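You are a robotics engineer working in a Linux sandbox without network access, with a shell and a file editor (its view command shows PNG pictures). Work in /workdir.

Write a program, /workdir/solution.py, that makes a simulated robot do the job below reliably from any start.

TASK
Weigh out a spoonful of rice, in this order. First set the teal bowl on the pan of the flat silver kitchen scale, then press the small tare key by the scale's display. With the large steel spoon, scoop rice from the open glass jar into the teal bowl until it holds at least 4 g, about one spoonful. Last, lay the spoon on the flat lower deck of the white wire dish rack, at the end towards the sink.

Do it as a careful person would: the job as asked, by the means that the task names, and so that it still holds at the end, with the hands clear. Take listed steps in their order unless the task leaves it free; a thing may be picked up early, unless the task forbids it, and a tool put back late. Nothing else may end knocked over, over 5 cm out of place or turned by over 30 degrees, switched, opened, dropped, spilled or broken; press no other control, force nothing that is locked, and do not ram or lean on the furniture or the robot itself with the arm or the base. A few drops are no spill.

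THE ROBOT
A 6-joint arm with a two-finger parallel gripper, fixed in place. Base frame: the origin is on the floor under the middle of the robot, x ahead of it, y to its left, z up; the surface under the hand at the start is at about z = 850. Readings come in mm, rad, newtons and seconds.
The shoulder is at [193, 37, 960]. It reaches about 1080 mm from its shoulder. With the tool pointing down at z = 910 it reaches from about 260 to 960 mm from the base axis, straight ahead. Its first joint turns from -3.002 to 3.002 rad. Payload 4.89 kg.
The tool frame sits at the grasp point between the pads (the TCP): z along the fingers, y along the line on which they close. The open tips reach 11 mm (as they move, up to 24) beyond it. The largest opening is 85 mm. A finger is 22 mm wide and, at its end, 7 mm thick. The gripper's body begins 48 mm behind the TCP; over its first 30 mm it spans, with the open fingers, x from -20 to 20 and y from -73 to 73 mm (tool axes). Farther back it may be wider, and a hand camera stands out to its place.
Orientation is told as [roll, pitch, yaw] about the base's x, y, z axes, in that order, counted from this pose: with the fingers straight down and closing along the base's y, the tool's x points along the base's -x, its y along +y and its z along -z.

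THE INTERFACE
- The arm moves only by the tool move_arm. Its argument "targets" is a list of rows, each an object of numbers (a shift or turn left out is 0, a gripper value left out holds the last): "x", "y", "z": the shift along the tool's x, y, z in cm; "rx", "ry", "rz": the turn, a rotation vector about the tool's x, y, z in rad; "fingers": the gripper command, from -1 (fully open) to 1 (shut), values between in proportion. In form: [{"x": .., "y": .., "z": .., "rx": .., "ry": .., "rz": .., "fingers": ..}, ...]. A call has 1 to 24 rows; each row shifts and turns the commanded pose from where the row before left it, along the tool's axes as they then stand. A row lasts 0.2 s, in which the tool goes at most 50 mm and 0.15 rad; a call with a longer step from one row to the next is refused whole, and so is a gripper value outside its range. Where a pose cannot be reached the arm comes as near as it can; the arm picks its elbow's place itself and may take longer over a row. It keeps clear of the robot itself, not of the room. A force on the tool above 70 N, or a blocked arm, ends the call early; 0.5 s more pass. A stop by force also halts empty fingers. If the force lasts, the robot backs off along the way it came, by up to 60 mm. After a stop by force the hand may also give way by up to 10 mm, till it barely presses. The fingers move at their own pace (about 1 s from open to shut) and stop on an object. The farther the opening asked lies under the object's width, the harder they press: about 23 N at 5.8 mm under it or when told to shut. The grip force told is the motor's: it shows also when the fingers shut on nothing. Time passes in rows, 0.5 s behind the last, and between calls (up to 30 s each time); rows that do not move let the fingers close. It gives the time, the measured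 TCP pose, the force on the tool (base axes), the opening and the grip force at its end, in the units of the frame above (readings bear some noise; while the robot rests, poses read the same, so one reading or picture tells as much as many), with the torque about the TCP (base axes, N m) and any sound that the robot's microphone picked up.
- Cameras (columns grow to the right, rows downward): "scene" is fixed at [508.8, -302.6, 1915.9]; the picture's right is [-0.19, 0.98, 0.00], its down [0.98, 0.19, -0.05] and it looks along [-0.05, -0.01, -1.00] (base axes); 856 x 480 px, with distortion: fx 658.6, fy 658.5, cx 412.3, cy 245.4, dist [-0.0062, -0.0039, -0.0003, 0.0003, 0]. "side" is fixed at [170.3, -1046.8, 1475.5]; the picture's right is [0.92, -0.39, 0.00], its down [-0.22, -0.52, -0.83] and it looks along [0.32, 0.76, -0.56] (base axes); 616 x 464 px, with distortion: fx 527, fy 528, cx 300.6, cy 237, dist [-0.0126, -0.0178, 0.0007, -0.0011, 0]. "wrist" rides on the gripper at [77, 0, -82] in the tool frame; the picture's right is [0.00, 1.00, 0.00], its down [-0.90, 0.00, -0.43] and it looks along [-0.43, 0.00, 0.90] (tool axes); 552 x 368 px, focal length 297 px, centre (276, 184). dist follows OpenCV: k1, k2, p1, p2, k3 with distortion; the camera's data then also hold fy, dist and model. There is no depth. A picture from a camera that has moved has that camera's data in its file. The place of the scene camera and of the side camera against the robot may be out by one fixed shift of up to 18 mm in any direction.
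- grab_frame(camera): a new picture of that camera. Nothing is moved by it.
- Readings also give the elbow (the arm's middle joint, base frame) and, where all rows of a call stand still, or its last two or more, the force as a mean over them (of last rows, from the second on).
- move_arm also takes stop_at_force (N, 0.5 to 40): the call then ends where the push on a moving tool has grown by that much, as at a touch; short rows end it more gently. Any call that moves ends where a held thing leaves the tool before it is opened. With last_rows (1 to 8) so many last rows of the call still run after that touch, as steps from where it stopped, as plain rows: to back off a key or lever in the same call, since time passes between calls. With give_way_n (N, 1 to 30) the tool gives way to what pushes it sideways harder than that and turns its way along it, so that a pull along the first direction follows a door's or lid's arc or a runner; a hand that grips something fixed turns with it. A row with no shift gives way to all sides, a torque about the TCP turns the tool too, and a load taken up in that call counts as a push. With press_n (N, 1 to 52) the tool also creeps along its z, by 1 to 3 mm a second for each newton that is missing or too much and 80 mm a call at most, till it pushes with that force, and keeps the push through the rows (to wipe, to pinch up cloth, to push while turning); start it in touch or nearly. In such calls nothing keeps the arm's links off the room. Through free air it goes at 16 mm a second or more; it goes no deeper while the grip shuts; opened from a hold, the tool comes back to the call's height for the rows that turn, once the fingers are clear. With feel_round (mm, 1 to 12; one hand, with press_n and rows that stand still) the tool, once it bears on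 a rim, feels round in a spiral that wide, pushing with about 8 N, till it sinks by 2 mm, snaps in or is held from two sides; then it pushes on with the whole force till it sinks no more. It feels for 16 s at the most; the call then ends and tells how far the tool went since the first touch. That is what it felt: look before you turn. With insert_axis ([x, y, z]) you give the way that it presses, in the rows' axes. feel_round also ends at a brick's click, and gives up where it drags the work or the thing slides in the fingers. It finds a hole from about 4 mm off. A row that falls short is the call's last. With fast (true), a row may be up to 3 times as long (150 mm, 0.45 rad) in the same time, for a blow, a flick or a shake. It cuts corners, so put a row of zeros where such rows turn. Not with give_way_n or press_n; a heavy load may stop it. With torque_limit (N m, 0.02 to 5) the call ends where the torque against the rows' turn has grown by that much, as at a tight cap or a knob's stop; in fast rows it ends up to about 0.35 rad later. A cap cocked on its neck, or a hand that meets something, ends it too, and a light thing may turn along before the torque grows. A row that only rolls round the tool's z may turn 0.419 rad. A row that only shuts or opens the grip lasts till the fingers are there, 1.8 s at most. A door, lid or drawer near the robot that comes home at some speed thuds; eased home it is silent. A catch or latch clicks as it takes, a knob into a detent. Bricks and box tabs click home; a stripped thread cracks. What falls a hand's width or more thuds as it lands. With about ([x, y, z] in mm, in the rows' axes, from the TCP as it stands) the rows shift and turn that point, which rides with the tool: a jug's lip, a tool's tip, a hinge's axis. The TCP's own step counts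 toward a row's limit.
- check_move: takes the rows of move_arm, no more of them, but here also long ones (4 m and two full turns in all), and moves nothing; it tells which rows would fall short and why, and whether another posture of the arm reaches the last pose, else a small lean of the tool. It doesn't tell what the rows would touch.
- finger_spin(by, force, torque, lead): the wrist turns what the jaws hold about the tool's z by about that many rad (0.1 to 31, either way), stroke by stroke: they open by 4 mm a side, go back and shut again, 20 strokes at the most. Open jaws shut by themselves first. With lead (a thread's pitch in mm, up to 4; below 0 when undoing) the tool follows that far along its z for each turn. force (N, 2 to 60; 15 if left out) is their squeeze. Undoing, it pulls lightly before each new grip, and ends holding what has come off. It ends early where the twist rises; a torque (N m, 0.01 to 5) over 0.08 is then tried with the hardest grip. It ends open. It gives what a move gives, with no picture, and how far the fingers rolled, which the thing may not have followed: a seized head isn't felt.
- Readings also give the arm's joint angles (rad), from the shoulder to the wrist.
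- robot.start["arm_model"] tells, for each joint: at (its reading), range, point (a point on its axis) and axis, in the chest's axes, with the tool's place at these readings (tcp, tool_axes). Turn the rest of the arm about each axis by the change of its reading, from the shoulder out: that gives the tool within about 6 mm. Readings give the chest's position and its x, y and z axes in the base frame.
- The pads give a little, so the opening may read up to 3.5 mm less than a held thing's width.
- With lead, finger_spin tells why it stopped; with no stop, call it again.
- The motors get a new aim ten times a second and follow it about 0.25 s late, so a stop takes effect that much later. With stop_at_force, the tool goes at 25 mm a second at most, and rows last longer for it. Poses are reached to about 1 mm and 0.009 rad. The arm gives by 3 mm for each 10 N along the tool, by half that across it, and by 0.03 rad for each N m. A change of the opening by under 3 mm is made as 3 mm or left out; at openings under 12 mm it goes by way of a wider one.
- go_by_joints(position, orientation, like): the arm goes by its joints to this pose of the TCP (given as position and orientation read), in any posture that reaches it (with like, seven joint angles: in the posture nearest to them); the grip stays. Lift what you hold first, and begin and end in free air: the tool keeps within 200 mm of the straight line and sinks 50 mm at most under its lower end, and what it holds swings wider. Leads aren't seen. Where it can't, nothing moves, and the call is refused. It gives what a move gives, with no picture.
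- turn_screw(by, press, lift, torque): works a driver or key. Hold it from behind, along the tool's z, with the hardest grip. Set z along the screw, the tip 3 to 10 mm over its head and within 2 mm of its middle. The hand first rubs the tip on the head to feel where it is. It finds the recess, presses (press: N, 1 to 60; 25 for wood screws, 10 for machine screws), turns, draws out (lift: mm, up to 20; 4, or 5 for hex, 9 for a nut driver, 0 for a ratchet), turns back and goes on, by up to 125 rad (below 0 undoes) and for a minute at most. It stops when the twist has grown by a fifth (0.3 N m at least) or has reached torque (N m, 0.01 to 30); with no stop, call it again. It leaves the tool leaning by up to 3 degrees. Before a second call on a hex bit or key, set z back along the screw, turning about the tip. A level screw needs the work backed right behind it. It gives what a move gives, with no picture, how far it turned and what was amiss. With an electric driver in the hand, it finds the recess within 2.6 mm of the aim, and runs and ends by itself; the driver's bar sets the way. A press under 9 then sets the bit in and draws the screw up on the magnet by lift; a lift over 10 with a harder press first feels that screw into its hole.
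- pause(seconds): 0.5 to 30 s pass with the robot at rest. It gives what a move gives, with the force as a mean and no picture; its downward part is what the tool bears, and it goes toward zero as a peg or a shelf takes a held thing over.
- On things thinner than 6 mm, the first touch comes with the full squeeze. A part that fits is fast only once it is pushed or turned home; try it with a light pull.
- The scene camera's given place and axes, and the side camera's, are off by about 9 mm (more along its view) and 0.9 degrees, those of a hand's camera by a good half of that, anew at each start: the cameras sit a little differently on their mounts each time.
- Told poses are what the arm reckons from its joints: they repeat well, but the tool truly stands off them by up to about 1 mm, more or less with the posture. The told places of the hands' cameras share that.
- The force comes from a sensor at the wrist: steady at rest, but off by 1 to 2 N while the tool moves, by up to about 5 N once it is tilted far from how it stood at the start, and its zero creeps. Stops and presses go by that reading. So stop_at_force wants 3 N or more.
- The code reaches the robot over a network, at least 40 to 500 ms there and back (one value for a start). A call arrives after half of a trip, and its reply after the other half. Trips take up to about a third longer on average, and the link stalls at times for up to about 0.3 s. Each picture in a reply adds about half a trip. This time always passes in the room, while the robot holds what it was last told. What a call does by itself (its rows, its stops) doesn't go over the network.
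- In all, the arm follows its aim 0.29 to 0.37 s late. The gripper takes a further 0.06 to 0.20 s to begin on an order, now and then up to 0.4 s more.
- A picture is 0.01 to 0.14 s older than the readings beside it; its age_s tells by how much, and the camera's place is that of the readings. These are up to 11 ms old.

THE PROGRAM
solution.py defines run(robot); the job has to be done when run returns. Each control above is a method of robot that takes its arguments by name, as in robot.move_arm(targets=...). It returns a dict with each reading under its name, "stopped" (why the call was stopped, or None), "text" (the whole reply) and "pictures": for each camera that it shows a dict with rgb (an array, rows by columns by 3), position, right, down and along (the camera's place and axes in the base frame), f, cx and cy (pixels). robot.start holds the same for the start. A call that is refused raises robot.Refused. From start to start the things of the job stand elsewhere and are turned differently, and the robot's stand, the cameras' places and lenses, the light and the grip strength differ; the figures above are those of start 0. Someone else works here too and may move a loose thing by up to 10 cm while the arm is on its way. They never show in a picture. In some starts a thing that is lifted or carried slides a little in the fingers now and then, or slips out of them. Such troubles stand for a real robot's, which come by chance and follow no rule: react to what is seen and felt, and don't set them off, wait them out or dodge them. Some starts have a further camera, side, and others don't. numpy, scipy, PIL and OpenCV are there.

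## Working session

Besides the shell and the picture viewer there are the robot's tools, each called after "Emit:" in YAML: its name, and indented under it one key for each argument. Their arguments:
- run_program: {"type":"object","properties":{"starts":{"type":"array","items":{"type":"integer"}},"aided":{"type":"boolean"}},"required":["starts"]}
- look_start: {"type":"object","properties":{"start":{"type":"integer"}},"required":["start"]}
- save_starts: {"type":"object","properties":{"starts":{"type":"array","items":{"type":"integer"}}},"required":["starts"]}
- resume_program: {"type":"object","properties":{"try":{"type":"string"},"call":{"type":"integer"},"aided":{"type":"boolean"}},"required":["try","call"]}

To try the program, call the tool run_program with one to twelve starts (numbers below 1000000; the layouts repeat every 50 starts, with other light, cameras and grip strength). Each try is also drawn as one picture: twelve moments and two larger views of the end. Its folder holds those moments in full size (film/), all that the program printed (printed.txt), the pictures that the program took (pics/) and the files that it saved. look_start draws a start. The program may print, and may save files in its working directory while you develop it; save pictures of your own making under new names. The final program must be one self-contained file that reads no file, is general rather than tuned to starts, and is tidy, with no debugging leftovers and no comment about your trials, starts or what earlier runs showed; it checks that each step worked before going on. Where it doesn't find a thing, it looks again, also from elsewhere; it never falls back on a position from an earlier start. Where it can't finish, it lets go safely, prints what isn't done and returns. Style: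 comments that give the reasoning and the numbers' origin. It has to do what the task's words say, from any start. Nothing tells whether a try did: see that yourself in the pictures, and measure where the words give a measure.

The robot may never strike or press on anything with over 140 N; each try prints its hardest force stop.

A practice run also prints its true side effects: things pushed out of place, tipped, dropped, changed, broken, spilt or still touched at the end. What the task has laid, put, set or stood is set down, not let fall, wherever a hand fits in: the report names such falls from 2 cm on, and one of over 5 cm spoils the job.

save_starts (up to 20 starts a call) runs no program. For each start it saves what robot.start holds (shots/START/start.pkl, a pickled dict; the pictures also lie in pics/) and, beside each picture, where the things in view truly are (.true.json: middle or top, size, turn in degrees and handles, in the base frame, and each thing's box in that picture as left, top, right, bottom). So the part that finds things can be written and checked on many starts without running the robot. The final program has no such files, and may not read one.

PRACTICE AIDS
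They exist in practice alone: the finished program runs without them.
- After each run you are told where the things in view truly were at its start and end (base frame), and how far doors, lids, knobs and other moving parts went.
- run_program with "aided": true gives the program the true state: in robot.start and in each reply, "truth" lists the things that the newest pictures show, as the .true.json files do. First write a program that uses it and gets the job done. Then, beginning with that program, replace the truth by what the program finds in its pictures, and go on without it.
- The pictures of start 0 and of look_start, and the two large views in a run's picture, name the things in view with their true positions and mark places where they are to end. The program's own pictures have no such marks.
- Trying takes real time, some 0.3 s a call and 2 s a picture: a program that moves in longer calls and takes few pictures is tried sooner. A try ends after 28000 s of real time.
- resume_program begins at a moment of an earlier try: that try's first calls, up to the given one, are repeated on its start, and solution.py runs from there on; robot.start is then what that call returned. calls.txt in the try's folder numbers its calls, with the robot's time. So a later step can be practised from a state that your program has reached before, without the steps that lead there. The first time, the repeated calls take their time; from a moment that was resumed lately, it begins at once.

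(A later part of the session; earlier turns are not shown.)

```bash
cd /workdir/dev; cat src/c_eye.py
```

```text
# ---------------------------------------------------------------- outlines

# Differences of logarithms don't depend on a camera's gain or colour cast. These weigh the
# logarithms of red, green and blue so that a faint but clear edge comes to about 1.
LIGHT = np.array([1.5, 1.5, 1.5])
WARM = np.array([7.0, 0.0, -7.0])       # wood against steel
GREEN = np.array([-12.0, 24.0, -12.0])  # the display against steel
TEAL = np.array([-7.0, 7.0, 0.0])       # the bowl's rim against wood and white
YELLOW = np.array([-2.0, 9.0, -7.0])    # the jar's ring against wood and rice
ANY = np.zeros(3)                       # steel mirrors whatever is around it


def outline(corners, count, colour):
    """Evenly spread probes on a line through corners (x, y, z). Each holds its place, the line's
    direction, and the colour that grows towards its left (the inside, going anticlockwise)."""
    corners = np.asarray(corners, float)
    run = np.r_[0, np.cumsum(np.linalg.norm(np.diff(corners, axis=0), axis=1))]
    marks = (np.arange(count) + 0.5) * run[-1] / count
    points, ahead = (np.array([np.interp(m, run, c) for c in corners.T]).T for m in (marks, marks + 0.01))
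    return np.c_[points, (ahead - points) / 0.01, np.tile(colour, (count, 1))]


def oval(x, y, z, long, wide, start=0.0, end=2 * np.pi):
    return [(x + long * np.cos(a), y + wide * np.sin(a), z) for a in np.linspace(start, end, 60)]


def oblong(x, y, z, long, wide, corner=0.1):
    corners = [p for k, (i, j) in enumerate(((1, 1), (-1, 1), (-1, -1), (1, -1))) for p in oval(
        x + i * (long - corner), y + j * (wide - corner), z, corner, corner, k * np.pi / 2, (k + 1) * np.pi / 2)]
    return corners + corners[:1]


def colourless(parts):
    return [np.c_[part[:, :6], 0 * part[:, 6:]] for part in parts]


def ring(height, inner, outer, colour):
    return [outline(oval(0, 0, height, r, r), 48, c) for r, c in ((inner, -colour), (outer, colour))]


def wire(start, end, count, radius):
    """Probes on both edges of a level white wire."""
    (x, y, _), (u, v, _) = start, end
    side = radius * np.array([v - y, x - u, 0]) / np.hypot(u - x, v - y)
    return np.vstack([outline([start + side, end + side], count, 2 * LIGHT),
                      outline([end - side, start - side], count, 2 * LIGHT)])


def spoon_parts(rim, neck):
    """The spoon's bowl and the two sides of its handle, with its rim and neck at these heights."""
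    side = np.array([(39, 4.4, neck), (25, 3.1, neck), (-94.7, 7, 3), (-94.7, 0, 3)])
    return [outline(oval(67.2, 0, rim, 28.2, 20.1, -2.9, 2.9), 44, -WARM),
            outline(side, 30, -WARM), outline(side[::-1] * (1, -1, 1), 30, -WARM)]


# The things as they look, part by part; the sizes are those that suit many pictures best.
SCALE = [outline(oblong(-17.6, 0, 16.5, 110.3, 85.5, 20), 60, -WARM),
         outline(oblong(*DISPLAY_AT, 18.6, 12.4, 30), 40, GREEN),
         outline(oval(*KEY_AT, 19, 9, 9), 20, -LIGHT)]
BOWL = ring(57.8, 64.3, 68.5, TEAL)
JAR = ring(132, 34.1, 38.4, YELLOW)
SPOON, SPOON_FACE_DOWN = spoon_parts(rim=7, neck=3), spoon_parts(rim=1, neck=5)
NECK = [outline([(-5, 2.9 * side, 3), (22, 2.2 * side, 3)], 15, ANY) for side in (-1, 1)]
HANDLE_END = outline([(-94, 4, 3), (-94, -4, 3)], 10, ANY)
HANDLE_SCORE = 0.23                     # in front of the rack the handle gets about 0.4, bare wires 0.15
LID = [outline(oval(0, 0, 15, 38, 38), 48, YELLOW)]
RACK = [np.vstack([wire((x, -200, 51), (x, 95, 51), 4, 2.7) for x in 86.4 - 22.7 * np.arange(9)]),    # deck
        np.vstack([wire((-110, y, 48), (60, y, 48), 10, 2.5) for y in (-0.6, -200.5)]),     # its cross wires
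        wire((-139.6, -300, 152), (-139.6, 95, 152), 16, 3.2),                              # the rim's front
        wire((-120, 114.7, 152), (190, 114.7, 152), 24, 3.2)]                               # and its side

# The display's digits, from close-up pictures; a character is 1.45 mm square.
DIGITS = np.float32([[' .+#'.find(ink) for ink in row[1:]] for row in '''\
|   .    |        |   ..   |   ..   |        |        |    .   |        |   ..   |   ..   |
| .###+. |  +##.  | +####. | +####. |   .##+ |.###### | .+###. |+######.| +####. | .###+. |
| ##..#+ | +###.  |.##.+## |.#+.+## |   +##+ |.#+.... | +#+.## |.....##.|.#+..## |.##..#+ |
|.#+  +#.|.+ +#.  |.+.  ##.|.+.  +#.|  .#+#+ |.#+     |.#+  .  |    .#+ |+#+  ##.|.#.  +#.|
|.#.  +#.|   +#.  |    .## |    .#+ |  ++.#+ |.#++++  |+#....  |    +#. |.#+ .#+ |.#.  +#.|
|+#.  +#.|   +#.  |   .+#. |  .##+  | ++ .#+ |.#####+ |+#####+ |   .#+  | .###+. |.#+ .+#.|
|+#.  +#.|   +#.  |  .##+  |  .++#+ |.#. .#+ |...  +#.|+#+  +#.|   ##   |.#+..#+ | +#####.|
|.#.  +#.|   +#.  | .##.   |     +#.|+#+++#+.|     +#+|.#.  +#.|  .#+   |+#.  +#.|  .. +#.|
|.#+  +# |   +#.  |.##.    |++.  +#.|++++###+|.+.  +#.|.#+  +#.|  +#.   |+#.  +#.| ..  +#.|
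| +#++#+ | ..##+..|+##++++.|.##++##.|    .#+ |.#+++#+ | +#++## |  +#.   |.#+..##.|.##++#+ |
|  +##+  |.+#####+|+######.| .+##+. |    .#+ | .+##+. |  +##+. |  ++.   | .+##+. | .+##+  |
|        |        |        |        |        |        |        |        |        |        |'''.split('\n')
]).reshape(12, 10, 9)[..., :8].swapaxes(0, 1)


# ---------------------------------------------------------------- seeing

class View:
    """A picture of the wrist camera."""

    def __init__(self, picture, opening, mount):
        self.rgb, self.opening = picture['rgb'], opening
        self.lens = np.array([(picture['f'], 0, picture['cx']), (0, picture['f'], picture['cy']), (0, 0, 1)])
        self.told = np.array(picture['position']), np.array([picture[k] for k in ('right', 'down', 'along')]).T
        self.remount(mount)

    def remount(self, mount):
        """Correct the camera's told place by a shift and a turn along its own axes."""
        self.position = self.told[0] + self.told[1] @ mount[:3]
        self.axes = self.told[1] @ Rotation.from_rotvec(mount[3:]).as_matrix()
        tool_axes = self.told[1] @ CAMERA_AXES.T
        self.tool = self.told[0] - tool_axes @ CAMERA_AT, tool_axes
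        self.blurred = {}
        hidden = np.zeros(self.rgb.shape[:2], np.uint8)
        half = self.opening / 2
        for side in (-1, 1):            # each finger, and the links behind it
            for ends in ([(12, half - 1, half + 9, 26 - half / 4), (14, half - 1, half + 18, -30)],
                         [(20, half + 2, half + 27, -18 - half / 4), (22, half / 2, 78, -55)]):
                corners = [(i * x, side * y, z) for x, *ys, z in ends for y in ys for i in (-1, 1)]
                pixels = self.pixels(self.tool[0] + corners @ tool_axes.T)
                cv2.fillConvexPoly(hidden, cv2.convexHull(pixels.round().astype(np.int32)), 1)
        self.hidden = hidden > 0

    def without_floor(self, rack):
        """The same picture with all beyond the worktop's edge hidden."""
        inwards = np.cross(at(rack, COUNTER_EDGE) - self.position, towards(rack[2] + np.pi / 2))
        a, b, c = inwards @ self.axes @ np.linalg.inv(self.lens)
        rows, columns = np.indices(self.hidden.shape)
        view = copy.copy(self)
        view.hidden, view.blurred = self.hidden | (a * columns + b * rows + c < 0), {}
        return view

    def pixels(self, points):
        rays = (points - self.position) @ self.axes @ self.lens.T
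        return rays[..., :2] / rays[..., 2:]

    def colours(self, blur):
        """The logarithms of the colours, NaN where the hand hides the view."""
        if blur not in self.blurred:
            self.blurred[blur] = cv2.GaussianBlur(np.log(self.rgb.astype(np.float32) + 8), (0, 0), blur)
            self.blurred[blur][self.hidden] = np.nan
        return self.blurred[blur]

    def votes(self, shape, trials, blur, plane):
        """How well each probe of a shape meets its edge, from -1 to 1, for each trial. A trial is
        a place (x, y, heading) in a plane (origin, axes), a height and a slope along the shape."""
        x, y, heading, lift, slope = np.float32(trials).T[..., None]
        cos, sin = np.cos(heading), np.sin(heading)
        matrix = np.float32(self.lens @ self.axes.T @ np.c_[plane[1], plane[0] - self.position])

        def seen(points, whole):
            a, b, c = np.float32(points).T
            spot = cos * a - sin * b + whole * x, sin * a + cos * b + whole * y, c + slope * a + whole * lift
            return np.array([m[0] * spot[0] + m[1] * spot[1] + m[2] * spot[2] + whole * m[3] for m in matrix])

        rays, along = seen(shape[:, :3], 1), seen(shape[:, 3:6], 0)
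        middle = rays[:2] / np.maximum(rays[2], 1)
        along = along[:2] - middle * along[2]
        along *= 1.5 * blur / (np.hypot(*along) + 1e-6)
        across = np.array([along[1], -along[0]])

        def change(way):
            ahead, behind = (cv2.remap(self.colours(blur), *(middle + s * way), cv2.INTER_LINEAR,
                                       borderValue=(np.nan,) * 3) for s in (1, -1))
            return ahead - behind

        if shape[:, 6:].any():
            return bounded(np.einsum('tpc,pc->tp', change(across), np.float32(shape[:, 6:])))
        # With no colour given any edge will do, but not a speckle that changes along it as well.
        edge, speckle = (np.linalg.norm(change(way) @ np.float32([2 * LIGHT, WARM]).T, axis=2)
                         for way in (across, along))
        return (edge - speckle) / (1 + edge + speckle)


def bounded(step):
    return step / (1 + np.abs(step))


WORKTOP = COUNTER * UP, np.eye(3)


def grid(*values):
    """Trials with all combinations of these values; those left out are 0."""
    columns = np.meshgrid(*map(np.float32, values + (0,) * (5 - len(values))), indexing='ij')
    return np.stack(columns, axis=-1).reshape(-1, 5)


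def around(middle, reach, step):
    return middle + np.arange(-reach, reach + step / 2, step)


def fit(views, parts, trials, steps, blur, plane=WORKTOP, doubts=(0, 0, 0, 0, 0)):
    """The trial that suits the pictures best, refined; its mean vote and that of its weakest part."""
    shape = np.vstack(parts)

    def score(trials, blur, probes=shape, share=0.6):
        """Probes out of sight count against a trial only once less than a share is in sight."""
        scores = []
        for first in range(0, len(trials), 2000):
            votes = np.hstack([view.votes(probes, trials[first:first + 2000], blur, plane) for view in views])
            seen = np.isfinite(votes)
            scores.append(np.sum(votes, axis=1, where=seen) / np.maximum(seen.sum(axis=1), share * seen.shape[1]))
        return np.concatenate(scores) - np.square(trials) @ doubts

    if len(trials) > 20000:
        trials = trials[np.argsort(-score(trials, blur, shape[::7]))[:20000]]
    best = trials[np.argsort(-score(trials, blur))[:30]]
    random = np.random.default_rng(0)
    for k in range(14):                 # each of the best climbs by ever smaller steps
        cloud = best[:, None] + 0.6 * 0.85 ** k * np.multiply(steps, random.normal(size=(len(best), 16, 5)))
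        cloud[:, 0] = best
        scores = score(cloud.reshape(-1, 5), blur if k < 4 else 1.0).reshape(len(best), -1)
        best = cloud[np.arange(len(best)), scores.argmax(axis=1)]
    best = best[scores.max(axis=1).argmax()]
    ways = np.diag(steps)[np.nonzero(steps)]
    best += minimize(lambda shift: -score([best + shift @ ways], 1.0)[0], np.zeros(len(ways)), method='Nelder-Mead',
                     options={'initial_simplex': 0.2 * np.eye(len(ways) + 1, len(ways)), 'xatol': 0.01}).x @ ways
    return best, score([best], 1.0)[0], min(score([best], 1.0, part, 0.4)[0] for part in parts)


def calibrated(views):
    """The camera's true seat: the shift and turn that make the rays to the same speck of wood,
    tile or rice from different views meet."""
    specks = []
    for view in views:
        grey = cv2.createCLAHE(3, (6, 4)).apply(cv2.cvtColor(view.rgb, cv2.COLOR_RGB2GRAY))
        free = cv2.erode(np.uint8(~view.hidden), np.ones((31, 31), np.uint8))
        points, looks = cv2.SIFT_create(contrastThreshold=0.02).detectAndCompute(grey, free)
        rays = np.array([(*point.pt, 1) for point in points]) @ np.linalg.inv(view.lens).T
        specks.append((rays / np.linalg.norm(rays, axis=1)[:, None], looks))
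    pairs = [(i, j, specks[i][0][m.queryIdx], specks[j][0][m.trainIdx])
             for i, j in itertools.combinations(range(len(views)), 2)
             for m, runner_up in cv2.BFMatcher().knnMatch(specks[i][1], specks[j][1], k=2)
             if m.distance < 0.8 * runner_up.distance]
    first, second, rays_first, rays_second = map(np.array, zip(*pairs))
    places, axes = (np.array(told) for told in zip(*(view.told for view in views)))

    def misses(mount):
        """By how many pixels the rays of each pair miss each other, and if they meet in the room."""
        true_axes, true_places = axes @ Rotation.from_rotvec(mount[3:]).as_matrix(), places + axes @ mount[:3]
        a = np.einsum('nij,nj->ni', true_axes[first], rays_first)
        b = np.einsum('nij,nj->ni', true_axes[second], rays_second)
        normal, base = np.cross(a, b), true_places[second] - true_places[first]
        square = np.sum(normal ** 2, axis=1)
        depths = np.array([np.sum(np.cross(base, ray) * normal, axis=1) / square for ray in (b, a)])
        miss = np.sum(base * normal, axis=1) / np.sqrt(square) / np.hypot(*depths) * views[0].lens[0, 0]
        return miss, np.all((100 < depths) & (depths < 2000), axis=0) & (square > 0.003)

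    mount = np.zeros(6)
    miss, sound = misses(mount)
    sound &= np.abs(miss) < 12
    usual = np.repeat([10, 0.015], 3)   # about twice the errors that the description gives
    for tolerance in (3, 1, 0.4):
        mount = least_squares(lambda m: np.r_[misses(m)[0][sound], 0.3 * m / usual], mount,
                              loss='cauchy', f_scale=tolerance, x_scale=usual).x
    if np.sum(np.abs(misses(mount)[0][sound]) < 1) < 60:
        raise Stuck('the pictures have too little in common')
    return mount


class Thing:
    """Something loose on the worktop, and the place (x, y, heading) where it was last seen.
    The least score lies between those of the thing itself and of anything else in the room."""

    def __init__(self, name, parts, least_score, turns=False, juts=False, heights=(0.0,)):
        self.name, self.parts, self.least_score = name, parts, least_score
        self.turns, self.juts, self.heights = turns, juts, heights
        self.place = None

    def spot(self, view, rack=None, reach=np.inf, slack=0.0):
        """Find it within some reach of its last place. Slack lets its height be a little off."""
        if self.juts:                   # over the worktop's edge, steel hardly shows against the grey tiles
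            view = view.without_floor(rack)
        blur = 2.5 if self.turns else 1.5
        rows, columns = view.hidden.shape
        pixels = grid(np.arange(-40, columns + 40, 1.7 * blur), np.arange(-40, rows + 40, 1.7 * blur), 1)[:, :3]
        rays = pixels @ np.linalg.inv(view.lens).T @ view.axes.T
        rays = rays[rays[:, 2] < -0.3]
        trials = []
        for height in self.heights:
            depths = (COUNTER + height + self.parts[0][0, 2] - view.position[2]) / rays[:, 2:]
            spots = view.position + depths * rays
            if self.place is not None:
                spots = spots[np.hypot(*(spots[:, :2] - self.place[:2]).T) < reach]
            if rack is not None and not height:     # door handles and the rack's feet look like spoons
                x, y, _ = within(rack, spots).T
                spots = spots[(x > COUNTER_EDGE - 10) & ((x < -170) | (np.abs(y + 100) > 240))]
            trials.append(np.c_[spots[:, :2], np.tile((0, height, 0), (len(spots), 1))])
        trials = np.float32(np.vstack(trials))
        if not len(trials):
            return False
        if self.turns:
            trials = (trials[:, None] + grid(0, 0, np.arange(64) * np.pi / 32)).reshape(-1, 5)
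        step = 1.7 * blur * np.median(depths) / view.lens[0, 0]
        found, mean, weakest = fit([view], self.parts, trials, (step, step, 0.08 * self.turns, slack, 0), blur)
        # Just where it was before, less will do: a part may be out of sight, or mirror the wood around it.
        unmoved = self.place is not None and apart(found, self.place) < 5
        if (1.7 * mean if unmoved else weakest) < self.least_score:
            return False
        self.place = np.array(found[:3], float)
        return True


def find_in_hand(view, grip):
    """The grip as it is now, or None: the spoon may slide out a little, and pivot between the pads.
    In plain view its weakest part scores 0.2 and more."""
    tcp, tool_axes = view.tool
    origin, axes = (tool_axes @ part for part in seat_of(grip))
    if grip == RACK_GRIP:               # the spoon's bowl is out of the picture, unless it has swung far down
        score = fit([view], NECK, grid(0, around(0, 2, 0.2)), (0, 0.2, 0, 0, 0), 1.5, (tcp + origin, axes))[1]
        return grip if score > HANDLE_SCORE else None
    # Going back along the smooth handle, the first edge is its end; later ones lie behind it.
    slides = np.arange(14, -4, -0.25)
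    votes = view.votes(HANDLE_END, grid(slides), 1.0, (tcp + origin, axes)).mean(axis=1)
    peaks = (votes[:-1] > 0.25) & (votes[:-1] > votes[1:])
    along = grip.along - (slides[peaks.argmax()] if peaks.any() else 0)
    on_edge = turned(roll=np.pi / 2)    # this makes the pads' plane that of the trials
    parts = [np.c_[(part[:, :3] - (along, 0, 0)) @ on_edge, part[:, 3:6] @ on_edge, part[:, 6:]]
             for part in colourless([SPOON[0], np.vstack(SPOON[1:])])]
    trials = grid(0, 0, around(0, 0.4, 0.004), (-1, 0, 1))
    found, _, score = fit([view], parts, trials, (0, 0, 0.004, 0.5, 0.005), 1.5,
                          (tcp + origin + grip.along * axes[:, 0], axes @ on_edge), doubts=(0, 0, 0.2, 0.005, 50))
    return grip._replace(lean=grip.lean - float(found[2]), along=along) if score > 0.15 else None


def face_down(view, place):
    """Seen from the side, the spoon's rim stands over the line of its handle, or lies under it."""
    trials = grid(around(place[0], 12, 1.5), around(place[1], 12, 1.5), around(place[2], 0.12, 0.02))
    up, down = (fit([view], parts, trials, (1, 1, 0.02, 0, 0), 1.5)[1] for parts in (SPOON, SPOON_FACE_DOWN))
    return down > max(up, 0.3)


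def handle_on_deck(view, place):
    """Whether the spoon's handle lies on the rack's deck near a place."""
    trials = grid(around(0, 15, 5), around(0, 15, 0.7), around(0, 0.2, 0.01))
    deck = at(place, height=DECK_HEIGHT), turned(yaw=place[2])
    return fit([view], colourless(SPOON[1:]), trials, (3, 1, 0.01, 0, 0), 1.5, deck)[1] > HANDLE_SCORE


def read_display(view, scale):
    """The grams shown, or None. The text is centred: digits 11.6 mm apart, then ' g', as wide as
    1.6 digits. Three digits are set 5 % smaller. A digit matches by about 0.9, or 0.8 with a stray
    grain on it; with a wrong count of digits the match is 0.5."""
    trials = grid(around(scale[0], 8, 1), around(scale[1], 8, 1), scale[2])
    scale = fit([view], SCALE[1:], trials, (1, 1, 0.005, 0, 0), 1.5)[0]
    patterns = [cv2.resize(digit, None, fx=3, fy=3, interpolation=cv2.INTER_CUBIC) for digit in DIGITS]
    rows, columns = np.mgrid[-20:20, -15:15] * 1.45 / 3 + 0.24          # with some play all round
    for count, size in ((3, 0.95), (2, 1.0), (1, 1.0)):
        likeness = []
        for k in range(count):
            up, right = 2 - rows, columns + 11.6 * (k + 0.5 - (count + 1.6) / 2)
            cell = at(scale, *DISPLAY_AT, 18.6) + size * np.dstack([up, -right, 0 * up]) @ turned(yaw=scale[2]).T
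            ink = -np.float32(cv2.remap(view.rgb[..., 1], np.float32(view.pixels(cell)), None, cv2.INTER_CUBIC))
            likeness.append([cv2.matchTemplate(ink, pattern, cv2.TM_CCOEFF_NORMED).max() for pattern in patterns])
        if np.max(likeness, axis=1).min() > 0.77:
            return int(''.join(map(str, np.argmax(likeness, axis=1))))
    return None
```

```bash
cd /workdir/dev; sed -n 1,330p src/d_job.py
```

```text
# ---------------------------------------------------------------- the job

class Job:
    """The steps of the task. Each looks afresh before it touches a thing, since things may be moved."""

    def __init__(self, robot):
        self.robot, self.arm = robot, Arm(robot)
        self.mount, self.view = np.zeros(6), None
        self.scale = Thing('scale', SCALE, 0.3, turns=True)
        self.bowl = Thing('teal bowl', BOWL, 0.25, heights=(0.0, PAN_HEIGHT))
        self.jar = Thing('jar', JAR, 0.25)
        self.lid = Thing('lid', LID, 0.5)
        self.spoon = Thing('spoon', SPOON, 0.3, turns=True, juts=True)
        self.rack = None
        self.held = None                # the bowl or the spoon
        self.dropped = False            # whether anything has slipped out of the fingers
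        self.bowl_seat = None           # the held bowl's foot and axes, in the tool's frame
        self.taken = self.grip = None   # the grip on the spoon: as it was taken, and as last seen

    # ---- keeping clear

    def load_balls(self, pose, droop):
        """Balls that cover what the hand holds; the spoon also as it would hang if it drooped."""
        if self.held is self.spoon:
            balls = np.array([(x, 0, 3, 7) for x in range(-88, 40, 21)] + [(58, 0, 4, 18), (77, 0, 4, 18)])
            seats = [seat_of(self.grip._replace(lean=self.grip.lean + more)) for more in (0, droop)]
        else:
            balls = np.array([(*(r * towards(a))[:2], z, 12) for a in np.arange(12) * np.pi / 6
                              for r, z in ((57, 49), (48, 28), (28, 11))])
            seats = [self.bowl_seat]
        return np.vstack([np.c_[pose[:3] + (origin + balls[:, :3] @ axes.T) @ axes_of(pose).T, balls[:, 3]]
                          for origin, axes in seats])

    def gaps(self, balls, ignore=None):
        """Each ball's distance from the furniture and from the things that stand about."""
        gap = np.inf
        for place, boxes in ((self.rack, FURNITURE), (self.scale.place, SCALE_BOX)):
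            points = within(place, balls[:, :3])[:, None]
            outside = np.maximum(0, np.maximum(boxes[..., 0] - points, points - boxes[..., 1]))
            gap = np.minimum(gap, np.linalg.norm(outside, axis=2).min(axis=1))
        for thing, radius, height in ((self.jar, JAR_RADIUS, JAR_HEIGHT), (self.lid, 39, 15),
                                      (self.bowl, BOWL_RADIUS, BOWL_HEIGHT + PAN_HEIGHT)):
            if thing.place is not None and thing not in (ignore, self.held):
                beside = np.hypot(*(balls[:, :2] - thing.place[:2]).T) - radius
                over = balls[:, 2] - COUNTER - height
                gap = np.minimum(gap, np.hypot(np.maximum(beside, 0), np.maximum(over, 0)))
        return gap - balls[:, 3]

    def room(self, poses, opening=None, ignore=None, load=False, droop=0.0):
        """The least room that the arm has at these poses; below 0 also where it can't stand so."""
        least = np.inf
        for pose in poses:
            if not self.arm.posture(pose)[1]:
                return -100.0
            balls = self.arm.balls(pose, self.arm.opening if opening is None else opening)
            x, _, z = within(self.rack, balls[8:, :3]).T                        # fingers may touch the worktop
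            over_counter = (np.hypot(np.maximum(COUNTER_EDGE - x, 0), np.maximum(z, 0)) - balls[8:, 3]).min()
            if load and self.held:
                balls = np.vstack([balls, self.load_balls(pose, droop)])
            least = min(least, over_counter + 10, self.gaps(balls, ignore).min())
        return least

    def best_way(self, ways, wanted, droop=0.0):
        """The first of these ways that leaves the room wanted, or as much as its ends allow; else
        the roomiest. None if all are blocked."""
        start, options = self.arm.pose, []
        for way in ways:
            way = [self.arm.unwound(pose) for pose in way]
            enough = min(wanted, self.room([start, way[-1]], load=True, droop=droop) - 1)
            poses = [p for a, b in zip([start] + way, way) for p in between(a, b, 25, 0.15)]
            room = self.room(poses, load=True, droop=droop)
            if room >= max(enough, -99):
                return way
            options.append((room, way))
        room, way = max(options, key=lambda option: option[0])
        return way if room > 0 else None

    def travel(self, goal, **pace):
        """Go to a pose in free air by the lowest way that leaves room; where the hand can't turn on
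        the way, it does so upright at either end. False if a load was lost."""
        ends = [[raised(pose, max(0.0, COUNTER + height - pose[2])) for pose in (self.arm.pose, goal)]
                for height in (0, 150, 200, 240, 280, 330)]
        detours = ([a, np.r_[spot[:3], 0, 0, a[5]], np.r_[spot[:3], 0, 0, b[5]], b, goal]
                   for a, b in ends for spot in (a, b))
        way = self.best_way(([a, b, goal] for a, b in ends), 30, droop=0.15) or self.best_way(detours, 30, droop=0.15)
        if way is None:
            raise Stuck('there is no free way for the arm')
        if self.arm.move(*way, **pace):
            return True
        if self.held and not self.holding():
            return False
        raise Stuck('the arm was stopped on its way')

    def holding(self):
        """Whether something is still between the shut fingers: rim and handle keep them 4 mm apart."""
        if self.held and self.arm.opening < 1.5:
            print('The %s slipped out with the hand %d mm high.' % (self.held.name, self.arm.pose[2] - COUNTER))
            self.held, self.dropped = None, True
        return self.held is not None

    # ---- finding things

    def look(self):
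        self.view = View(self.robot.grab_frame(camera='wrist')['pictures']['wrist'], self.arm.opening, self.mount)
        return self.view

    def look_at(self, target, distance=380.0, yaw=0.0, pitch=0.35):
        self.travel(viewing(target, distance, self.rack[2] + yaw, pitch))
        return self.look()

    def sees(self, thing):
        """Whether the last picture shows the thing near its last place, which is then corrected."""
        return thing.spot(self.view, self.rack, reach=120)

    def search(self, thing):
        """Look for a thing over its last place, then all along the worktop."""
        targets = [(at(self.rack, -330, y), yaw) for y, yaw in (
            (200, 0.0), (-20, 0.0), (-220, 0.0), (360, 0.0), (-80, 1.2), (200, 1.2), (60, -1.2))]
        if thing.place is not None:     # aiming past it keeps the fingers out of the line of sight
            targets.insert(0, (at(thing.place) + 40 * towards(self.rack[2]), 0.0))
        for target, yaw in targets:
            pose = viewing(target, 420 if self.held else 380, self.rack[2] + yaw)
            if self.room([pose], load=True) > 10:
                self.travel(pose)
                if thing.spot(self.look(), self.rack):
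                    return
        raise Stuck('the %s is nowhere in sight' % thing.name)

    def survey(self):
        """Find the scale, calibrate the camera from views around it, then find the rest."""
        arm = self.arm
        arm.open_to(85)
        # So close to its base and so high, the hand is clear of the room whichever way it faces.
        first = np.arctan2(arm.pose[1], arm.pose[0])
        for bearing in first + np.array([0, -0.5, -1.0, 0.5, 1.0]):
            arm.move(np.r_[420 * towards(bearing) + (COUNTER + 340) * UP, 0, -0.05, bearing])
            if self.scale.spot(self.look(), slack=3):
                break
        else:
            raise Stuck('the scale is nowhere in sight')
        scale = self.scale.place
        self.rack = np.r_[at(scale, *RACK_FROM_SCALE)[:2], scale[2]]
        # Quarter turns of the hand either way tell a shift of the camera from a tilt.
        views = [self.look_at(at(scale, x, y), 380, yaw, pitch) for x, y, yaw, pitch in (
            (-40, 100, -1.4, 0.0), (-30, 30, 0, 0.35), (-40, 200, 1.4, 0.1), (-30, 290, 0, 0.35))]
        rack_views = [self.look_at(at(self.rack, -50, y, 70), 430, 0, -0.3) for y in (-60, 60)]
        self.mount = calibrated(views + rack_views)
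        for view in views + rack_views:
            view.remount(self.mount)
        for y in (-160, 160, None):
            trials = grid(*(around(*axis) for axis in zip(self.rack, (140, 140, 0.12), (3, 3, 0.02))))
            rack, _, score = fit(rack_views[-2:], RACK, trials, (3, 3, 0.02, 0, 0), 1.5)
            if score > 0.2:
                break
            if y is None:
                raise Stuck('the dish rack is nowhere in sight')
            rack_views.append(self.look_at(at(self.rack, -50, y, 70), 430, 0, -0.3))
        self.rack = np.array(rack[:3], float)
        for thing, order in ((self.scale, (1, 0)), (self.jar, (2, 0, 3, 1)), (self.spoon, (3, 2))):
            if not any(thing.spot(views[k], self.rack) for k in order):
                self.search(thing)
        self.lid.spot(rack_views[1], self.rack)

    def close_in(self, thing, pose_for, hover):
        """Hover by a thing till a fresh picture shows it where it was thought to be, then give the
        pose for it. None if it has gone or can't be reached."""
        for _ in range(4):
            before, pose = thing.place, pose_for(thing.place)
            if pose is None or not self.travel(hover(pose), step=30 if self.held else 45):
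                return None
            self.look()
            if not self.sees(thing):
                return None
            if apart(thing.place, before) < 6:
                return pose_for(thing.place)
        return None

    def unmoved(self, thing):
        """A last look before the fingers shut."""
        before = thing.place
        self.look()
        return self.sees(thing) and apart(thing.place, before) < 7

    # ---- the bowl

    def pinch_pose(self, foot):
        """Pinching the bowl's wall, from the side away from the sink or the nearest that has room.
        The wall flares by 0.3 rad and is 63 mm from the bowl's axis at 53 mm height; the pads lie
        flat on it, so the bowl hangs level."""
        options = []
        for swing in (0, 0.5, -0.5, 1.0, -1.0, 1.5, -1.5, 2.0, -2.0):
            yaw = self.rack[2] + swing
            pose = pose_with(turned(0.3, 0, yaw) @ FINGERS_DOWN, np.zeros(3),
                             foot + 63 * towards(yaw - np.pi / 2) + 53 * UP)
            options.append((min(25, self.room([pose, backed(pose, 70)], 42, self.bowl)), pose))
        room, pose = max(options, key=lambda option: option[0])
        return pose if room > 3 else None

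    def bowl_foot(self, place):
        """The middle of the bowl's foot, on the scale or on the worktop."""
        low, high = SCALE_BOX[0].T
        middle = within(self.scale.place, at(place, height=1))
        return at(place, height=PAN_HEIGHT * np.all((low < middle) & (middle < high)))

    def bowl_on_pan(self):
        """Within 25 mm of the middle the foot is all on the pan, and the rim leaves the key free."""
        return flat_distance(self.bowl.place, self.scale.place) < 25

    def take_bowl(self):
        """Come along the wall with 18 mm of play on either side, and stop at any touch."""
        arm = self.arm
        arm.open_to(42)
        pose = self.close_in(self.bowl, lambda place: self.pinch_pose(self.bowl_foot(place)),
                             lambda pose: backed(pose, 70))
        if pose is None:
            return False
        arm.move(backed(pose, 45))
        if not arm.touch(pose, 5, 5) and self.unmoved(self.bowl):
            arm.shut()
            self.held = self.bowl
            axes = axes_of(arm.pose)
            self.bowl_seat = axes.T @ (self.bowl_foot(self.bowl.place) - arm.pose[:3]), axes.T
            if self.holding() and arm.move(raised(arm.pose, 30), step=15) and self.holding():
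                return True
            self.held = None
            arm.open_to(42)
        arm.move(backed(arm.pose, 80), step=20)
        return False

    def put_bowl(self, foot):
        """Lower the bowl till it stands, and let go. It may have sunk a few mm in the fingers."""
        arm = self.arm
        origin, axes = self.bowl_seat
        tool = axes_of(arm.pose)
        down = pose_with(Rotation.align_vectors([UP], [tool @ axes[:, 2]])[0].as_matrix() @ tool, origin, foot)
        if self.travel(raised(down, 40), step=30) and arm.move(raised(down, 18), step=12):
            arm.touch(raised(down, -10))
            self.bowl.place = np.r_[foot[:2], 0]
        self.held = None
        arm.open_to(36)
        arm.move(backed(arm.pose, 70), step=20)

    def set_bowl(self):
        """Take and put the bowl till a picture shows it on the pan."""

        def on_pan(place):
            return self.pinch_pose(at(place, height=PAN_HEIGHT))

        def hover(pose):                # from a little short of the pan, the display is in view too
            return raised(pose, 50) - np.r_[55 * towards(self.rack[2]), 0, 0, 0]

        for _ in range(7):
            if self.holding():
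                if self.close_in(self.scale, on_pan, hover) is not None:
                    self.put_bowl(at(self.scale.place, height=PAN_HEIGHT))
                elif self.holding():
                    self.search(self.scale)
                continue
            self.search(self.bowl)
            self.sees(self.scale)
            if self.bowl_on_pan():
                return
            self.take_bowl()
        raise Stuck('the bowl would not get onto the pan')

    # ---- the scale

    def read_scale(self):
        """Read the display; a held spoon is kept pointing along the worktop, beside the display."""
        for swing in (0, 0.3, -0.3, None, 0, 0.3):
            if swing is None:
                self.search(self.scale)
                continue
            if self.held:
                self.look_at(at(self.scale.place, -45, -15, PAN_HEIGHT), 340, np.pi / 2 + swing, 0.45)
            else:
                self.look_at(at(self.scale.place, -90, 0, PAN_HEIGHT), 230, swing, 0.2)
            grams = read_display(self.view, self.scale.place) if self.sees(self.scale) else None
            if grams is not None:
                return grams
        raise Stuck("the scale's display can't be read")

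    def tare(self):
        """Press with the shut finger tips, harder each time up to a key's 40 N, till the display shows 0."""
        arm = self.arm
        arm.shut()

        def on_key(place):
            return pose_with(turned(yaw=place[2]) @ FINGERS_DOWN, TIP * UP, at(place, *KEY_AT, KEY_HEIGHT))

        if self.read_scale() == 0:
            raise Stuck("the scale doesn't show the bowl's weight")
        for force in (8, 12, 20, 30, 40):
            pose = self.close_in(self.scale, on_key, lambda pose: raised(pose, 70))
            if pose is not None:
                arm.move(raised(pose, 8), step=20)
                arm.touch(raised(pose, -4 - 0.3 * force), force, 1)     # the arm gives 0.3 mm a newton
                arm.move(raised(pose, 70), step=20)
            if self.read_scale() == 0:
                return
        raise Stuck("the scale won't go to zero")

    # ---- the spoon

    def handle_pose(self, place, grip):
        """The pose that brings the fingers round the lying spoon for this grip, and the room that it
        leaves. For any firm grip the hand comes leaning, since only then it sees the whole spoon."""
        if grip.firm:
            poses = [lying_pose(SCOOPING_GRIP, place), lying_pose(RACK_GRIP, place)]
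        else:                           # a little askew where that keeps the last joint off its stop
            poses = [max((lying_pose(grip, place, swing=swing) for swing in (0, 0.15, -0.15)),
                         key=lambda pose: self.arm.posture(pose)[1])]
        # The open fingers, 22 by 44 mm, have to pass the worktop's edge or else stand on the worktop.
        corners = [at(place, grip.along + x, y) for x in (-11, 11) for y in (-22, 22)]
        inside = within(self.rack, corners)[:, 0] - COUNTER_EDGE
        if inside.max() > -3 if grip.firm else inside.mean() < 15:
            return poses[0], -100.0
        return poses[0], self.room([raised(pose, height) for pose in poses for height in (0, 40, 80)], 26)

    def take_spoon(self, grip):
        """Grip the 12 mm wide handle by its edges and lift it a little. False if it didn't come along."""
        arm = self.arm

        def on_handle(place):
            pose, room = self.handle_pose(place, grip)
            return pose if room > 5 else None

        arm.open_to(26)
```

```bash
cd /workdir/dev; sed -n 330,600p src/d_job.py
```

```text
        arm.open_to(26)
        pose = self.close_in(self.spoon, on_handle, lambda pose: raised(pose, 50))
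        if pose is None:
            return False
        arm.move(raised(pose, 22 if grip.firm else 10), step=15)
        if grip.firm:
            there = not arm.touch(pose, 4, 4)
        else:                           # the tips feel for the worktop and shut just over it
            there = (arm.touch(raised(pose, -6), 4, 1.5) and abs(arm.pose[2] - pose[2]) < 3
                     and arm.move(raised(arm.pose, 0.3)))
        if there and self.unmoved(self.spoon):
            if grip.firm:
                arm.move(lying_pose(grip, self.spoon.place), turn=0.1)
            arm.shut()
            self.held, self.taken, self.grip = self.spoon, grip, grip
            if self.holding() and arm.move(raised(arm.pose, 30 if grip.firm else 3), step=10) and self.holding():
                return True
            self.held = None
            arm.open_to(26)
        arm.rise(50)
        return False

    def grip_seen(self):
        """Whether the last picture shows how the spoon sits in the fingers; the grip is corrected."""
        grip = find_in_hand(self.view, self.grip) if self.holding() else None
        self.grip = grip or self.grip
        return grip is not None

    def held_with(self, grip):
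        """Whether the spoon was taken with this grip and, when last seen, still sat much that way.
        With more droop the hand has no room by the jar, and with more slide the pads near the handle's end."""
        return (self.holding() and self.taken == grip and -0.15 < self.grip.lean - grip.lean < 0.24
                and abs(self.grip.along - grip.along) < 10)

    def seated(self):
        """Shut fingers also hold a spoon that has swung down; only a picture tells."""
        self.look()
        return self.grip_seen() and self.held_with(self.taken)

    def release_spoon(self, place):
        """Let go, or leave a spoon that has already left the fingers."""
        if self.holding():
            self.held, self.spoon.place = None, place
            self.arm.open_to(24)
        self.arm.rise(60)

    def edge_place(self):
        """Where the spoon can lie with 8 mm between the open fingers and the worktop's edge. It
        points askew, so that the leaning hand passes the robot's own shoulder."""
        options = []
        for y, askew in itertools.product((280, 250, 310, 220, 190), (-0.5, -0.35, -0.65)):
            heading = self.rack[2] + askew
            corner = np.r_[at(self.rack, COUNTER_EDGE - 8, y)[:2], heading]
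            place = np.r_[at(corner, -SCOOPING_GRIP.along - 11, -22)[:2], heading]
            beside = self.gaps(np.array([(*at(place, x), 25) for x in (0, 70, 150)])).min()
            options.append((min(self.handle_pose(place, SCOOPING_GRIP)[1], beside, 12), place))
        room, place = max(options, key=lambda option: option[0])
        if room < 8:
            raise Stuck("there is no room for the spoon at the worktop's edge")
        return place

    def edge_poses(self, grip, way):
        place = self.edge_place()
        return [lying_pose(grip, np.r_[at(place, inland)[:2], place[2]], height) for inland, height in way]

    def lift_spoon(self):
        return all(self.travel(pose, step=30) for pose in self.edge_poses(self.taken, LIFTING))

    def slide_spoon(self, place):
        """Skim the spoon to a place, turning it where its middle is well inside the worktop."""
        here, ways = self.spoon.place, []
        y = within(self.rack, at(place))[1]
        for x, along in itertools.product((-390, -415, -360), (0, 60, -60)):
            middle = at(self.rack, x, y + along)[:2]
            turn = (self.arm.unwound(lying_pose(self.grip, np.r_[middle, place[2]])) - self.arm.pose)[5]
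            stops = [np.r_[middle, place[2] - share * turn] for share in np.linspace(0.9, 0, 10)]
            ways += [[lying_pose(self.grip, stop, 3) for stop in first + stops + [place]]
                     for first in ([], [np.r_[here[:2], stops[0][2]]])]
        way = self.best_way(ways, 8)
        if self.arm.move(*way, step=20) if way else self.travel(lying_pose(self.grip, place, 20), step=30):
            self.arm.move(lying_pose(self.grip, place, 0.7), step=10)
        self.release_spoon(place)

    def lay_spoon(self, place, hover, *way):
        """Set the firmly held spoon down and let go."""
        if self.travel(hover, step=30) and not self.arm.move(*way, step=5, stop_at_force=15) and self.holding():
            raise Stuck('something is in the way under the spoon')
        self.release_spoon(place)

    def lay_on_edge(self):
        place = self.edge_place()
        if self.grip.firm:              # the worktop itself pushes a drooping spoon back up, with about 4 N
            grip = Grip(min(self.grip.lean, self.taken.lean), min(self.grip.along, self.taken.along), True)
            self.lay_spoon(place, *self.edge_poses(SCOOPING_GRIP, LAYING[:-2]), *self.edge_poses(grip, LAYING[-2:]))
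        else:
            self.slide_spoon(place)

    def turn_spoon_over(self):
        """A spoon that fell on its face is lifted, rolled over with the hand, and laid down again."""
        self.spoon.parts = SPOON_FACE_DOWN
        taken = self.take_spoon(SCOOPING_GRIP)
        self.spoon.parts = SPOON
        if taken and self.lift_spoon():
            self.arm.roll_over()
            # Pushed level by more than a radian, the handle ends 6 mm lower on the pads.
            way = [raised(rolled_over(pose), 6) for pose in self.edge_poses(SCOOPING_GRIP, LAYING)]
            self.lay_spoon(self.edge_place(), *way)
            self.arm.rise(90)
            self.arm.roll_over()

    def spoon_face_down(self):
        place = self.spoon.place
        view = self.look_at(at(place, 30, 25), 240, place[2] - self.rack[2] + np.pi / 2, -0.3)
        return face_down(view.without_floor(self.rack), place)

    def hold_spoon(self, grip):
        """Get the spoon into the fingers with this firm grip, from wherever it is."""
        for _ in range(10):
            if self.holding():
                self.lay_on_edge()
            self.look()
            if not self.sees(self.spoon):
                self.search(self.spoon)
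                self.sees(self.jar)
            if self.handle_pose(self.spoon.place, grip)[1] <= 5:
                self.take_spoon(max(SLIDING_GRIPS, key=lambda g: min(18, self.handle_pose(self.spoon.place, g)[1])))
            elif self.dropped and grip == SCOOPING_GRIP and self.spoon_face_down():
                self.turn_spoon_over()
            elif self.take_spoon(grip) and self.lift_spoon() and self.seated():
                return
        raise Stuck('the spoon would not stay in the fingers')

    # ---- the rice

    def lip_poses(self, vessel, heading, way):
        frame = np.r_[vessel.place[:2], heading]
        return [spoon_pose(self.grip, LIP, at(frame, lip.ahead, lip.left, lip.height), heading, np.radians(lip.dip))
                for lip in itertools.starmap(Lip, way)]

    def come_by(self, vessel, first, way, **pace):
        """Hold the spoon by a vessel till a fresh picture shows both as they were thought to be. Gives
        the heading for the way on: away from the sink, or the nearest that has room. None if the
        spoon has to be taken anew."""
        for _ in range(5):
            room, heading = max(((min(12, self.room(self.lip_poses(vessel, h, [first] + way), ignore=vessel)), h)
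                                 for h in self.rack[2] - np.pi / 2 + np.array([0, 0.3, -0.3, 0.6, -0.6, 0.9, 1.2])),
                                key=lambda option: option[0])
            if room < 3:
                if self.held_with(SCOOPING_GRIP):
                    raise Stuck('there is no room for the hand by the %s' % vessel.name)
                break
            place, lean = vessel.place, self.grip.lean
            if not self.travel(self.lip_poses(vessel, heading, [first])[0], **pace):
                return None
            self.look()
            seated = self.grip_seen() and abs(self.grip.lean - lean) < 0.04     # 6 mm at the lip
            if not self.sees(vessel):
                self.search(vessel)
            elif seated and apart(vessel.place, place) < 6:
                return heading
            if not self.holding():
                return None
        self.lay_on_edge()
        return None

    def scoop(self):
        """Bring up a spoonful. False if that has to be begun anew."""
        arm = self.arm
        way = INTO_JAR + THROUGH_RICE + OUT_OF_JAR
        heading = self.come_by(self.jar, BESIDE_JAR, way, step=30)
        if heading is None or not self.held_with(SCOOPING_GRIP):
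            return False
        poses = self.lip_poses(self.jar, heading, way)
        # Grains that jam give short peaks of 8 N and more, so only a harder push counts as a hit.
        if (arm.move(poses[0], step=15) and not arm.touch(poses[1], 5, 5)
                and arm.move(*poses[2:-1], step=5, turn=0.05, stop_at_force=20) and arm.move(poses[-1], step=10)):
            return self.holding()
        if self.holding():              # it met the glass: back to the jar's middle and straight up
            origin, axes = seat_of(self.grip)
            lip = arm.pose[:3] + axes_of(arm.pose) @ (origin + axes @ LIP)
            ahead, _, dip = INTO_JAR[0]
            arm.move(*self.lip_poses(self.jar, heading, [(ahead, max(lip[2] - COUNTER, 90), dip), INTO_JAR[0]]),
                     step=6, turn=0.06)
        return False

    def pour(self):
        """Carry the rice level and slowly, then tip the spoon past upright so that the grains slide off."""
        heading = self.come_by(self.bowl, POURING[0], POURING, step=15, turn=0.05)
        if heading is not None:
            poses = self.lip_poses(self.bowl, heading, POURING)
            if self.arm.move(*poses, step=12, turn=0.08):
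                self.arm.move(raised(poses[-1], 100), step=25)

    def fill_bowl(self):
        """The jar's neck keeps the spoon so steep that it brings up only 0.5 to 2 g at a time."""
        for _ in range(24):
            if not self.held_with(SCOOPING_GRIP):
                self.hold_spoon(SCOOPING_GRIP)
            if self.scoop():
                self.pour()
                if not self.bowl_on_pan():
                    if self.holding():
                        self.lay_on_edge()
                    self.set_bowl()
                grams = self.read_scale()
                print('The scale shows %d g.' % grams)
                if grams >= GRAMS_WANTED:
                    return
        raise Stuck('too little rice came up')

    # ---- putting away

    def rack_spoon(self):
        """The spoon goes across the wires, so that it can't slip between them. It is let go with its
        bowl resting squarely on the deck, since a bowl that stands on its rim topples and may jump.
        This place leaves the hand 10 mm from the rack's rim, and the forearm as much from its upper tier."""
        place = np.r_[at(self.rack, -13, -17)[:2], self.rack[2] - 0.8]
        down = lying_pose(RACK_GRIP, place, DECK_HEIGHT + 19, dip=0.15)
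        if self.room([way(down, by) for way in (backed, raised) for by in (0, 40, 80, 150)], 24) < 5:
            raise Stuck('there is no room for the hand in the rack')
        for _ in range(3):
            self.hold_spoon(RACK_GRIP)
            if self.travel(backed(down, 150), step=30) and self.seated():
                self.lay_spoon(place, self.arm.pose, down)      # the slanting way passes the cups' rim
                there = handle_on_deck(self.look(), place)
                self.arm.rise(step=20)
                if there:
                    return
        raise Stuck('the spoon would not get into the rack')

    def let_go(self):
        """Put down what the hand holds, on the worktop if it can, else on whatever is below."""
        arm = self.arm
        try:
            if self.holding() and self.held is self.spoon:
                self.lay_on_edge()
            elif self.held:
                self.put_bowl(self.bowl_foot(self.bowl.place))
        except (Stuck, self.robot.Refused):
            arm.touch(raised(arm.pose, COUNTER - arm.pose[2]), 4, 5)
            self.held = None
            arm.open_to(30)
        arm.rise()


def run(robot):
    job = Job(robot)
    steps = [('looking round', job.survey), ('setting the bowl on the scale', job.set_bowl),
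             ('taring', job.tare), ('scooping the rice', job.fill_bowl),
             ('laying the spoon in the rack', job.rack_spoon)]
    for done, (_, step) in enumerate(steps):
        try:
            step()
        except (Stuck, robot.Refused) as trouble:
            job.let_go()
            print('Not done: %s (%s).' % (', '.join(name for name, _ in steps[done:]), trouble))
            return
    print('Done.')
```

```bash
cd /workdir; ls runs | tail -40; ls runs/058_start44 | head -20; cat runs/058_start44/printed.txt; sed -n 150,260p runs/058_start44/calls.txt | cut -c1-220
```

```text
050_start30
051_start30
052_start30
053_start30
054_start30
055_start30
056_start105
056_start107
056_start108
056_start110
056_start112
056_start114
056_start119
056_start121
056_start126
056_start130
056_start133
056_start134
057_start150
057_start153
057_start166
057_start168
057_start172
057_start173
057_start177
057_start179
057_start181
057_start185
057_start187
057_start189
058_start40
058_start41
058_start42
058_start43
058_start44
058_start45
058_start46
058_start47
058_start48
058_start49
calls.txt
film
film.png
pics
printed.txt
solution.py
The spoon slipped out with the hand 39 mm high.
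The scale shows 0 g.
The scale shows 0 g.
The spoon slipped out with the hand 168 mm high.
Not done: scooping the rice, laying the spoon in the rack (the spoon is nowhere in sight).
150 272.6 s move_arm
151 272.7 s grab_frame
152 273.3 s grab_frame
153 277.1 s move_arm
154 277.2 s grab_frame
155 278.9 s move_arm
156 281.6 s move_arm
157 281.7 s grab_frame
158 283.7 s move_arm
159 286.1 s move_arm
160 287.0 s move_arm
161 287.1 s grab_frame
162 289.8 s move_arm
163 290.7 s move_arm
164 296.3 s move_arm
165 299.4 s move_arm
166 300.4 s move_arm
167 301.7 s move_arm
168 303.2 s move_arm
169 303.3 s grab_frame
170 307.7 s move_arm
171 307.8 s grab_frame
172 309.5 s move_arm
173 313.8 s move_arm
174 313.9 s grab_frame
175 315.4 s move_arm
176 317.3 s move_arm
177 317.4 s grab_frame
178 318.8 s move_arm
179 320.4 s move_arm
180 321.7 s move_arm
181 323.0 s move_arm
182 324.5 s move_arm
183 324.6 s grab_frame
184 330.4 s move_arm
185 330.5 s grab_frame
186 334.3 s move_arm
187 334.4 s grab_frame
188 335.5 s move_arm
189 339.9 s move_arm
190 339.9 s grab_frame
191 341.4 s move_arm
192 343.3 s move_arm
193 343.4 s grab_frame
194 344.7 s move_arm
195 346.1 s move_arm
196 347.4 s move_arm
197 349.2 s move_arm
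198 351.5 s move_arm
199 355.4 s move_arm
200 357.1 s move_arm
201 362.6 s move_arm
202 368.1 s move_arm
203 370.2 s move_arm
204 371.6 s move_arm
205 373.1 s move_arm
206 375.0 s move_arm
207 378.9 s move_arm
208 379.0 s grab_frame
209 380.9 s move_arm
210 383.2 s move_arm
211 383.3 s grab_frame
212 389.4 s move_arm
213 394.1 s move_arm
214 394.2 s grab_frame
215 394.8 s grab_frame
216 400.5 s move_arm
217 400.6 s grab_frame
218 403.2 s move_arm
219 403.3 s grab_frame
220 406.1 s move_arm
221 406.2 s grab_frame
222 409.0 s move_arm
223 409.1 s grab_frame
224 413.4 s move_arm
225 413.5 s grab_frame
226 417.3 s move_arm
227 417.4 s grab_frame
228 420.5 s move_arm
229 420.6 s grab_frame
230 426.1 s move_arm
231 426.2 s grab_frame
232 427.7 s move_arm
```

```bash
cd /workdir/dev; cat wrap.py; cat exp_flat.py; cat replay.py | head -60; cat mont.py
```

```text
import sys; sys.path.insert(0,'/workdir/dev')
import main,harness
def run(robot): harness.go(robot,main.run)
import sys; sys.path.insert(0,'/workdir/dev')
import harness,pickle,os
from main_038 import *
def go(robot):
    st=pickle.load(open('/workdir/shots/30/start.pkl','rb'))
    robot.start=dict(robot.start,arm_model=st['arm_model']); robot.start.setdefault('chest position',st['chest position'])
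    arm=Arm(robot); rack=np.array([596,-603,np.radians(-45)])
    def say(w):
        s=robot.truth['spoon']; print(w,within(rack,arm.pose[:3])[2].round(1),within(rack,s['centre']).round(1),round(s['yaw']+45),s['tilt'],arm.reply['wrist_force'][2],end=' | ')
    u=np.array(list(os.urandom(3)))/255-.5
    place=np.r_[at(rack,-22+3*u[0],-3+3*u[1])[:2],rack[2]-0.6]
    down=lying_pose(RACK_GRIP,place,DECK_HEIGHT+13.5+u[2],dip=0.1,roll=0.0)
    arm.move(raised(arm.pose,50),raised(down,50),raised(down,15),step=15,turn=0.08)
    print(arm.move(down,step=5,stop_at_force=15),end=' '); say('down')
    arm.open_to(22); say('open'); arm.rise(60); say('rise')
def run(robot): harness.go(robot,go)
"""Replays a logged run through a program (same code => same calls), for its inner state."""
import harness,sys,numpy as np,pickle,importlib
class Replay:
    class Refused(Exception): pass
    def __init__(s,run,start=None):
        s.L=harness.load(f'/workdir/runs/{run}/log.pkl'); s.k=0
        s.start=pickle.load(open(f'/workdir/shots/{int(run.split("start")[1])%50}/start.pkl','rb')); s.start.update({k:s.L[0][k] for k in('position','orientation','opening','chest position')})
    def __getattr__(s,name):
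        def f(**kw):
            s.k+=1; e=s.L[s.k]; assert e['name']==name,(s.k,name,e['name'])
            return dict(e,pictures={'wrist':e.get('cam')})
        return f
if __name__=='__main__':
    M=importlib.import_module(sys.argv[2]); R=Replay(sys.argv[1]); fh=M.find_in_hand; np.set_printoptions(precision=3,suppress=True)
    def f(v,g):
        r=fh(v,g); print(R.k,np.array(r[0]),round(r[1],2),flush=True); return r
    M.find_in_hand=f; cb=M.calibrated
    def c(v): m=cb(v); print('mount',m); return m
    M.calibrated=c; M.run(R)
import sys,cv2,numpy as np
def mont(files,cols,out,scale=1.0,size=None):
    ims=[cv2.imread(f) if isinstance(f,str) else f for f in files]
    ims=[i for i in ims if i is not None]
    if size is None: size=(int(ims[0].shape[1]*scale),int(ims[0].shape[0]*scale))
    ims=[cv2.resize(i,size,interpolation=cv2.INTER_AREA if i.shape[1]>size[0] else cv2.INTER_CUBIC) for i in ims]
    while len(ims)%cols: ims.append(np.zeros_like(ims[0]))
    cv2.imwrite(out,np.vstack([np.hstack(ims[i:i+cols]) for i in range(0,len(ims),cols)]))
if __name__=='__main__':
    mont(sys.argv[4:],int(sys.argv[2]),sys.argv[1],float(sys.argv[3]))
```

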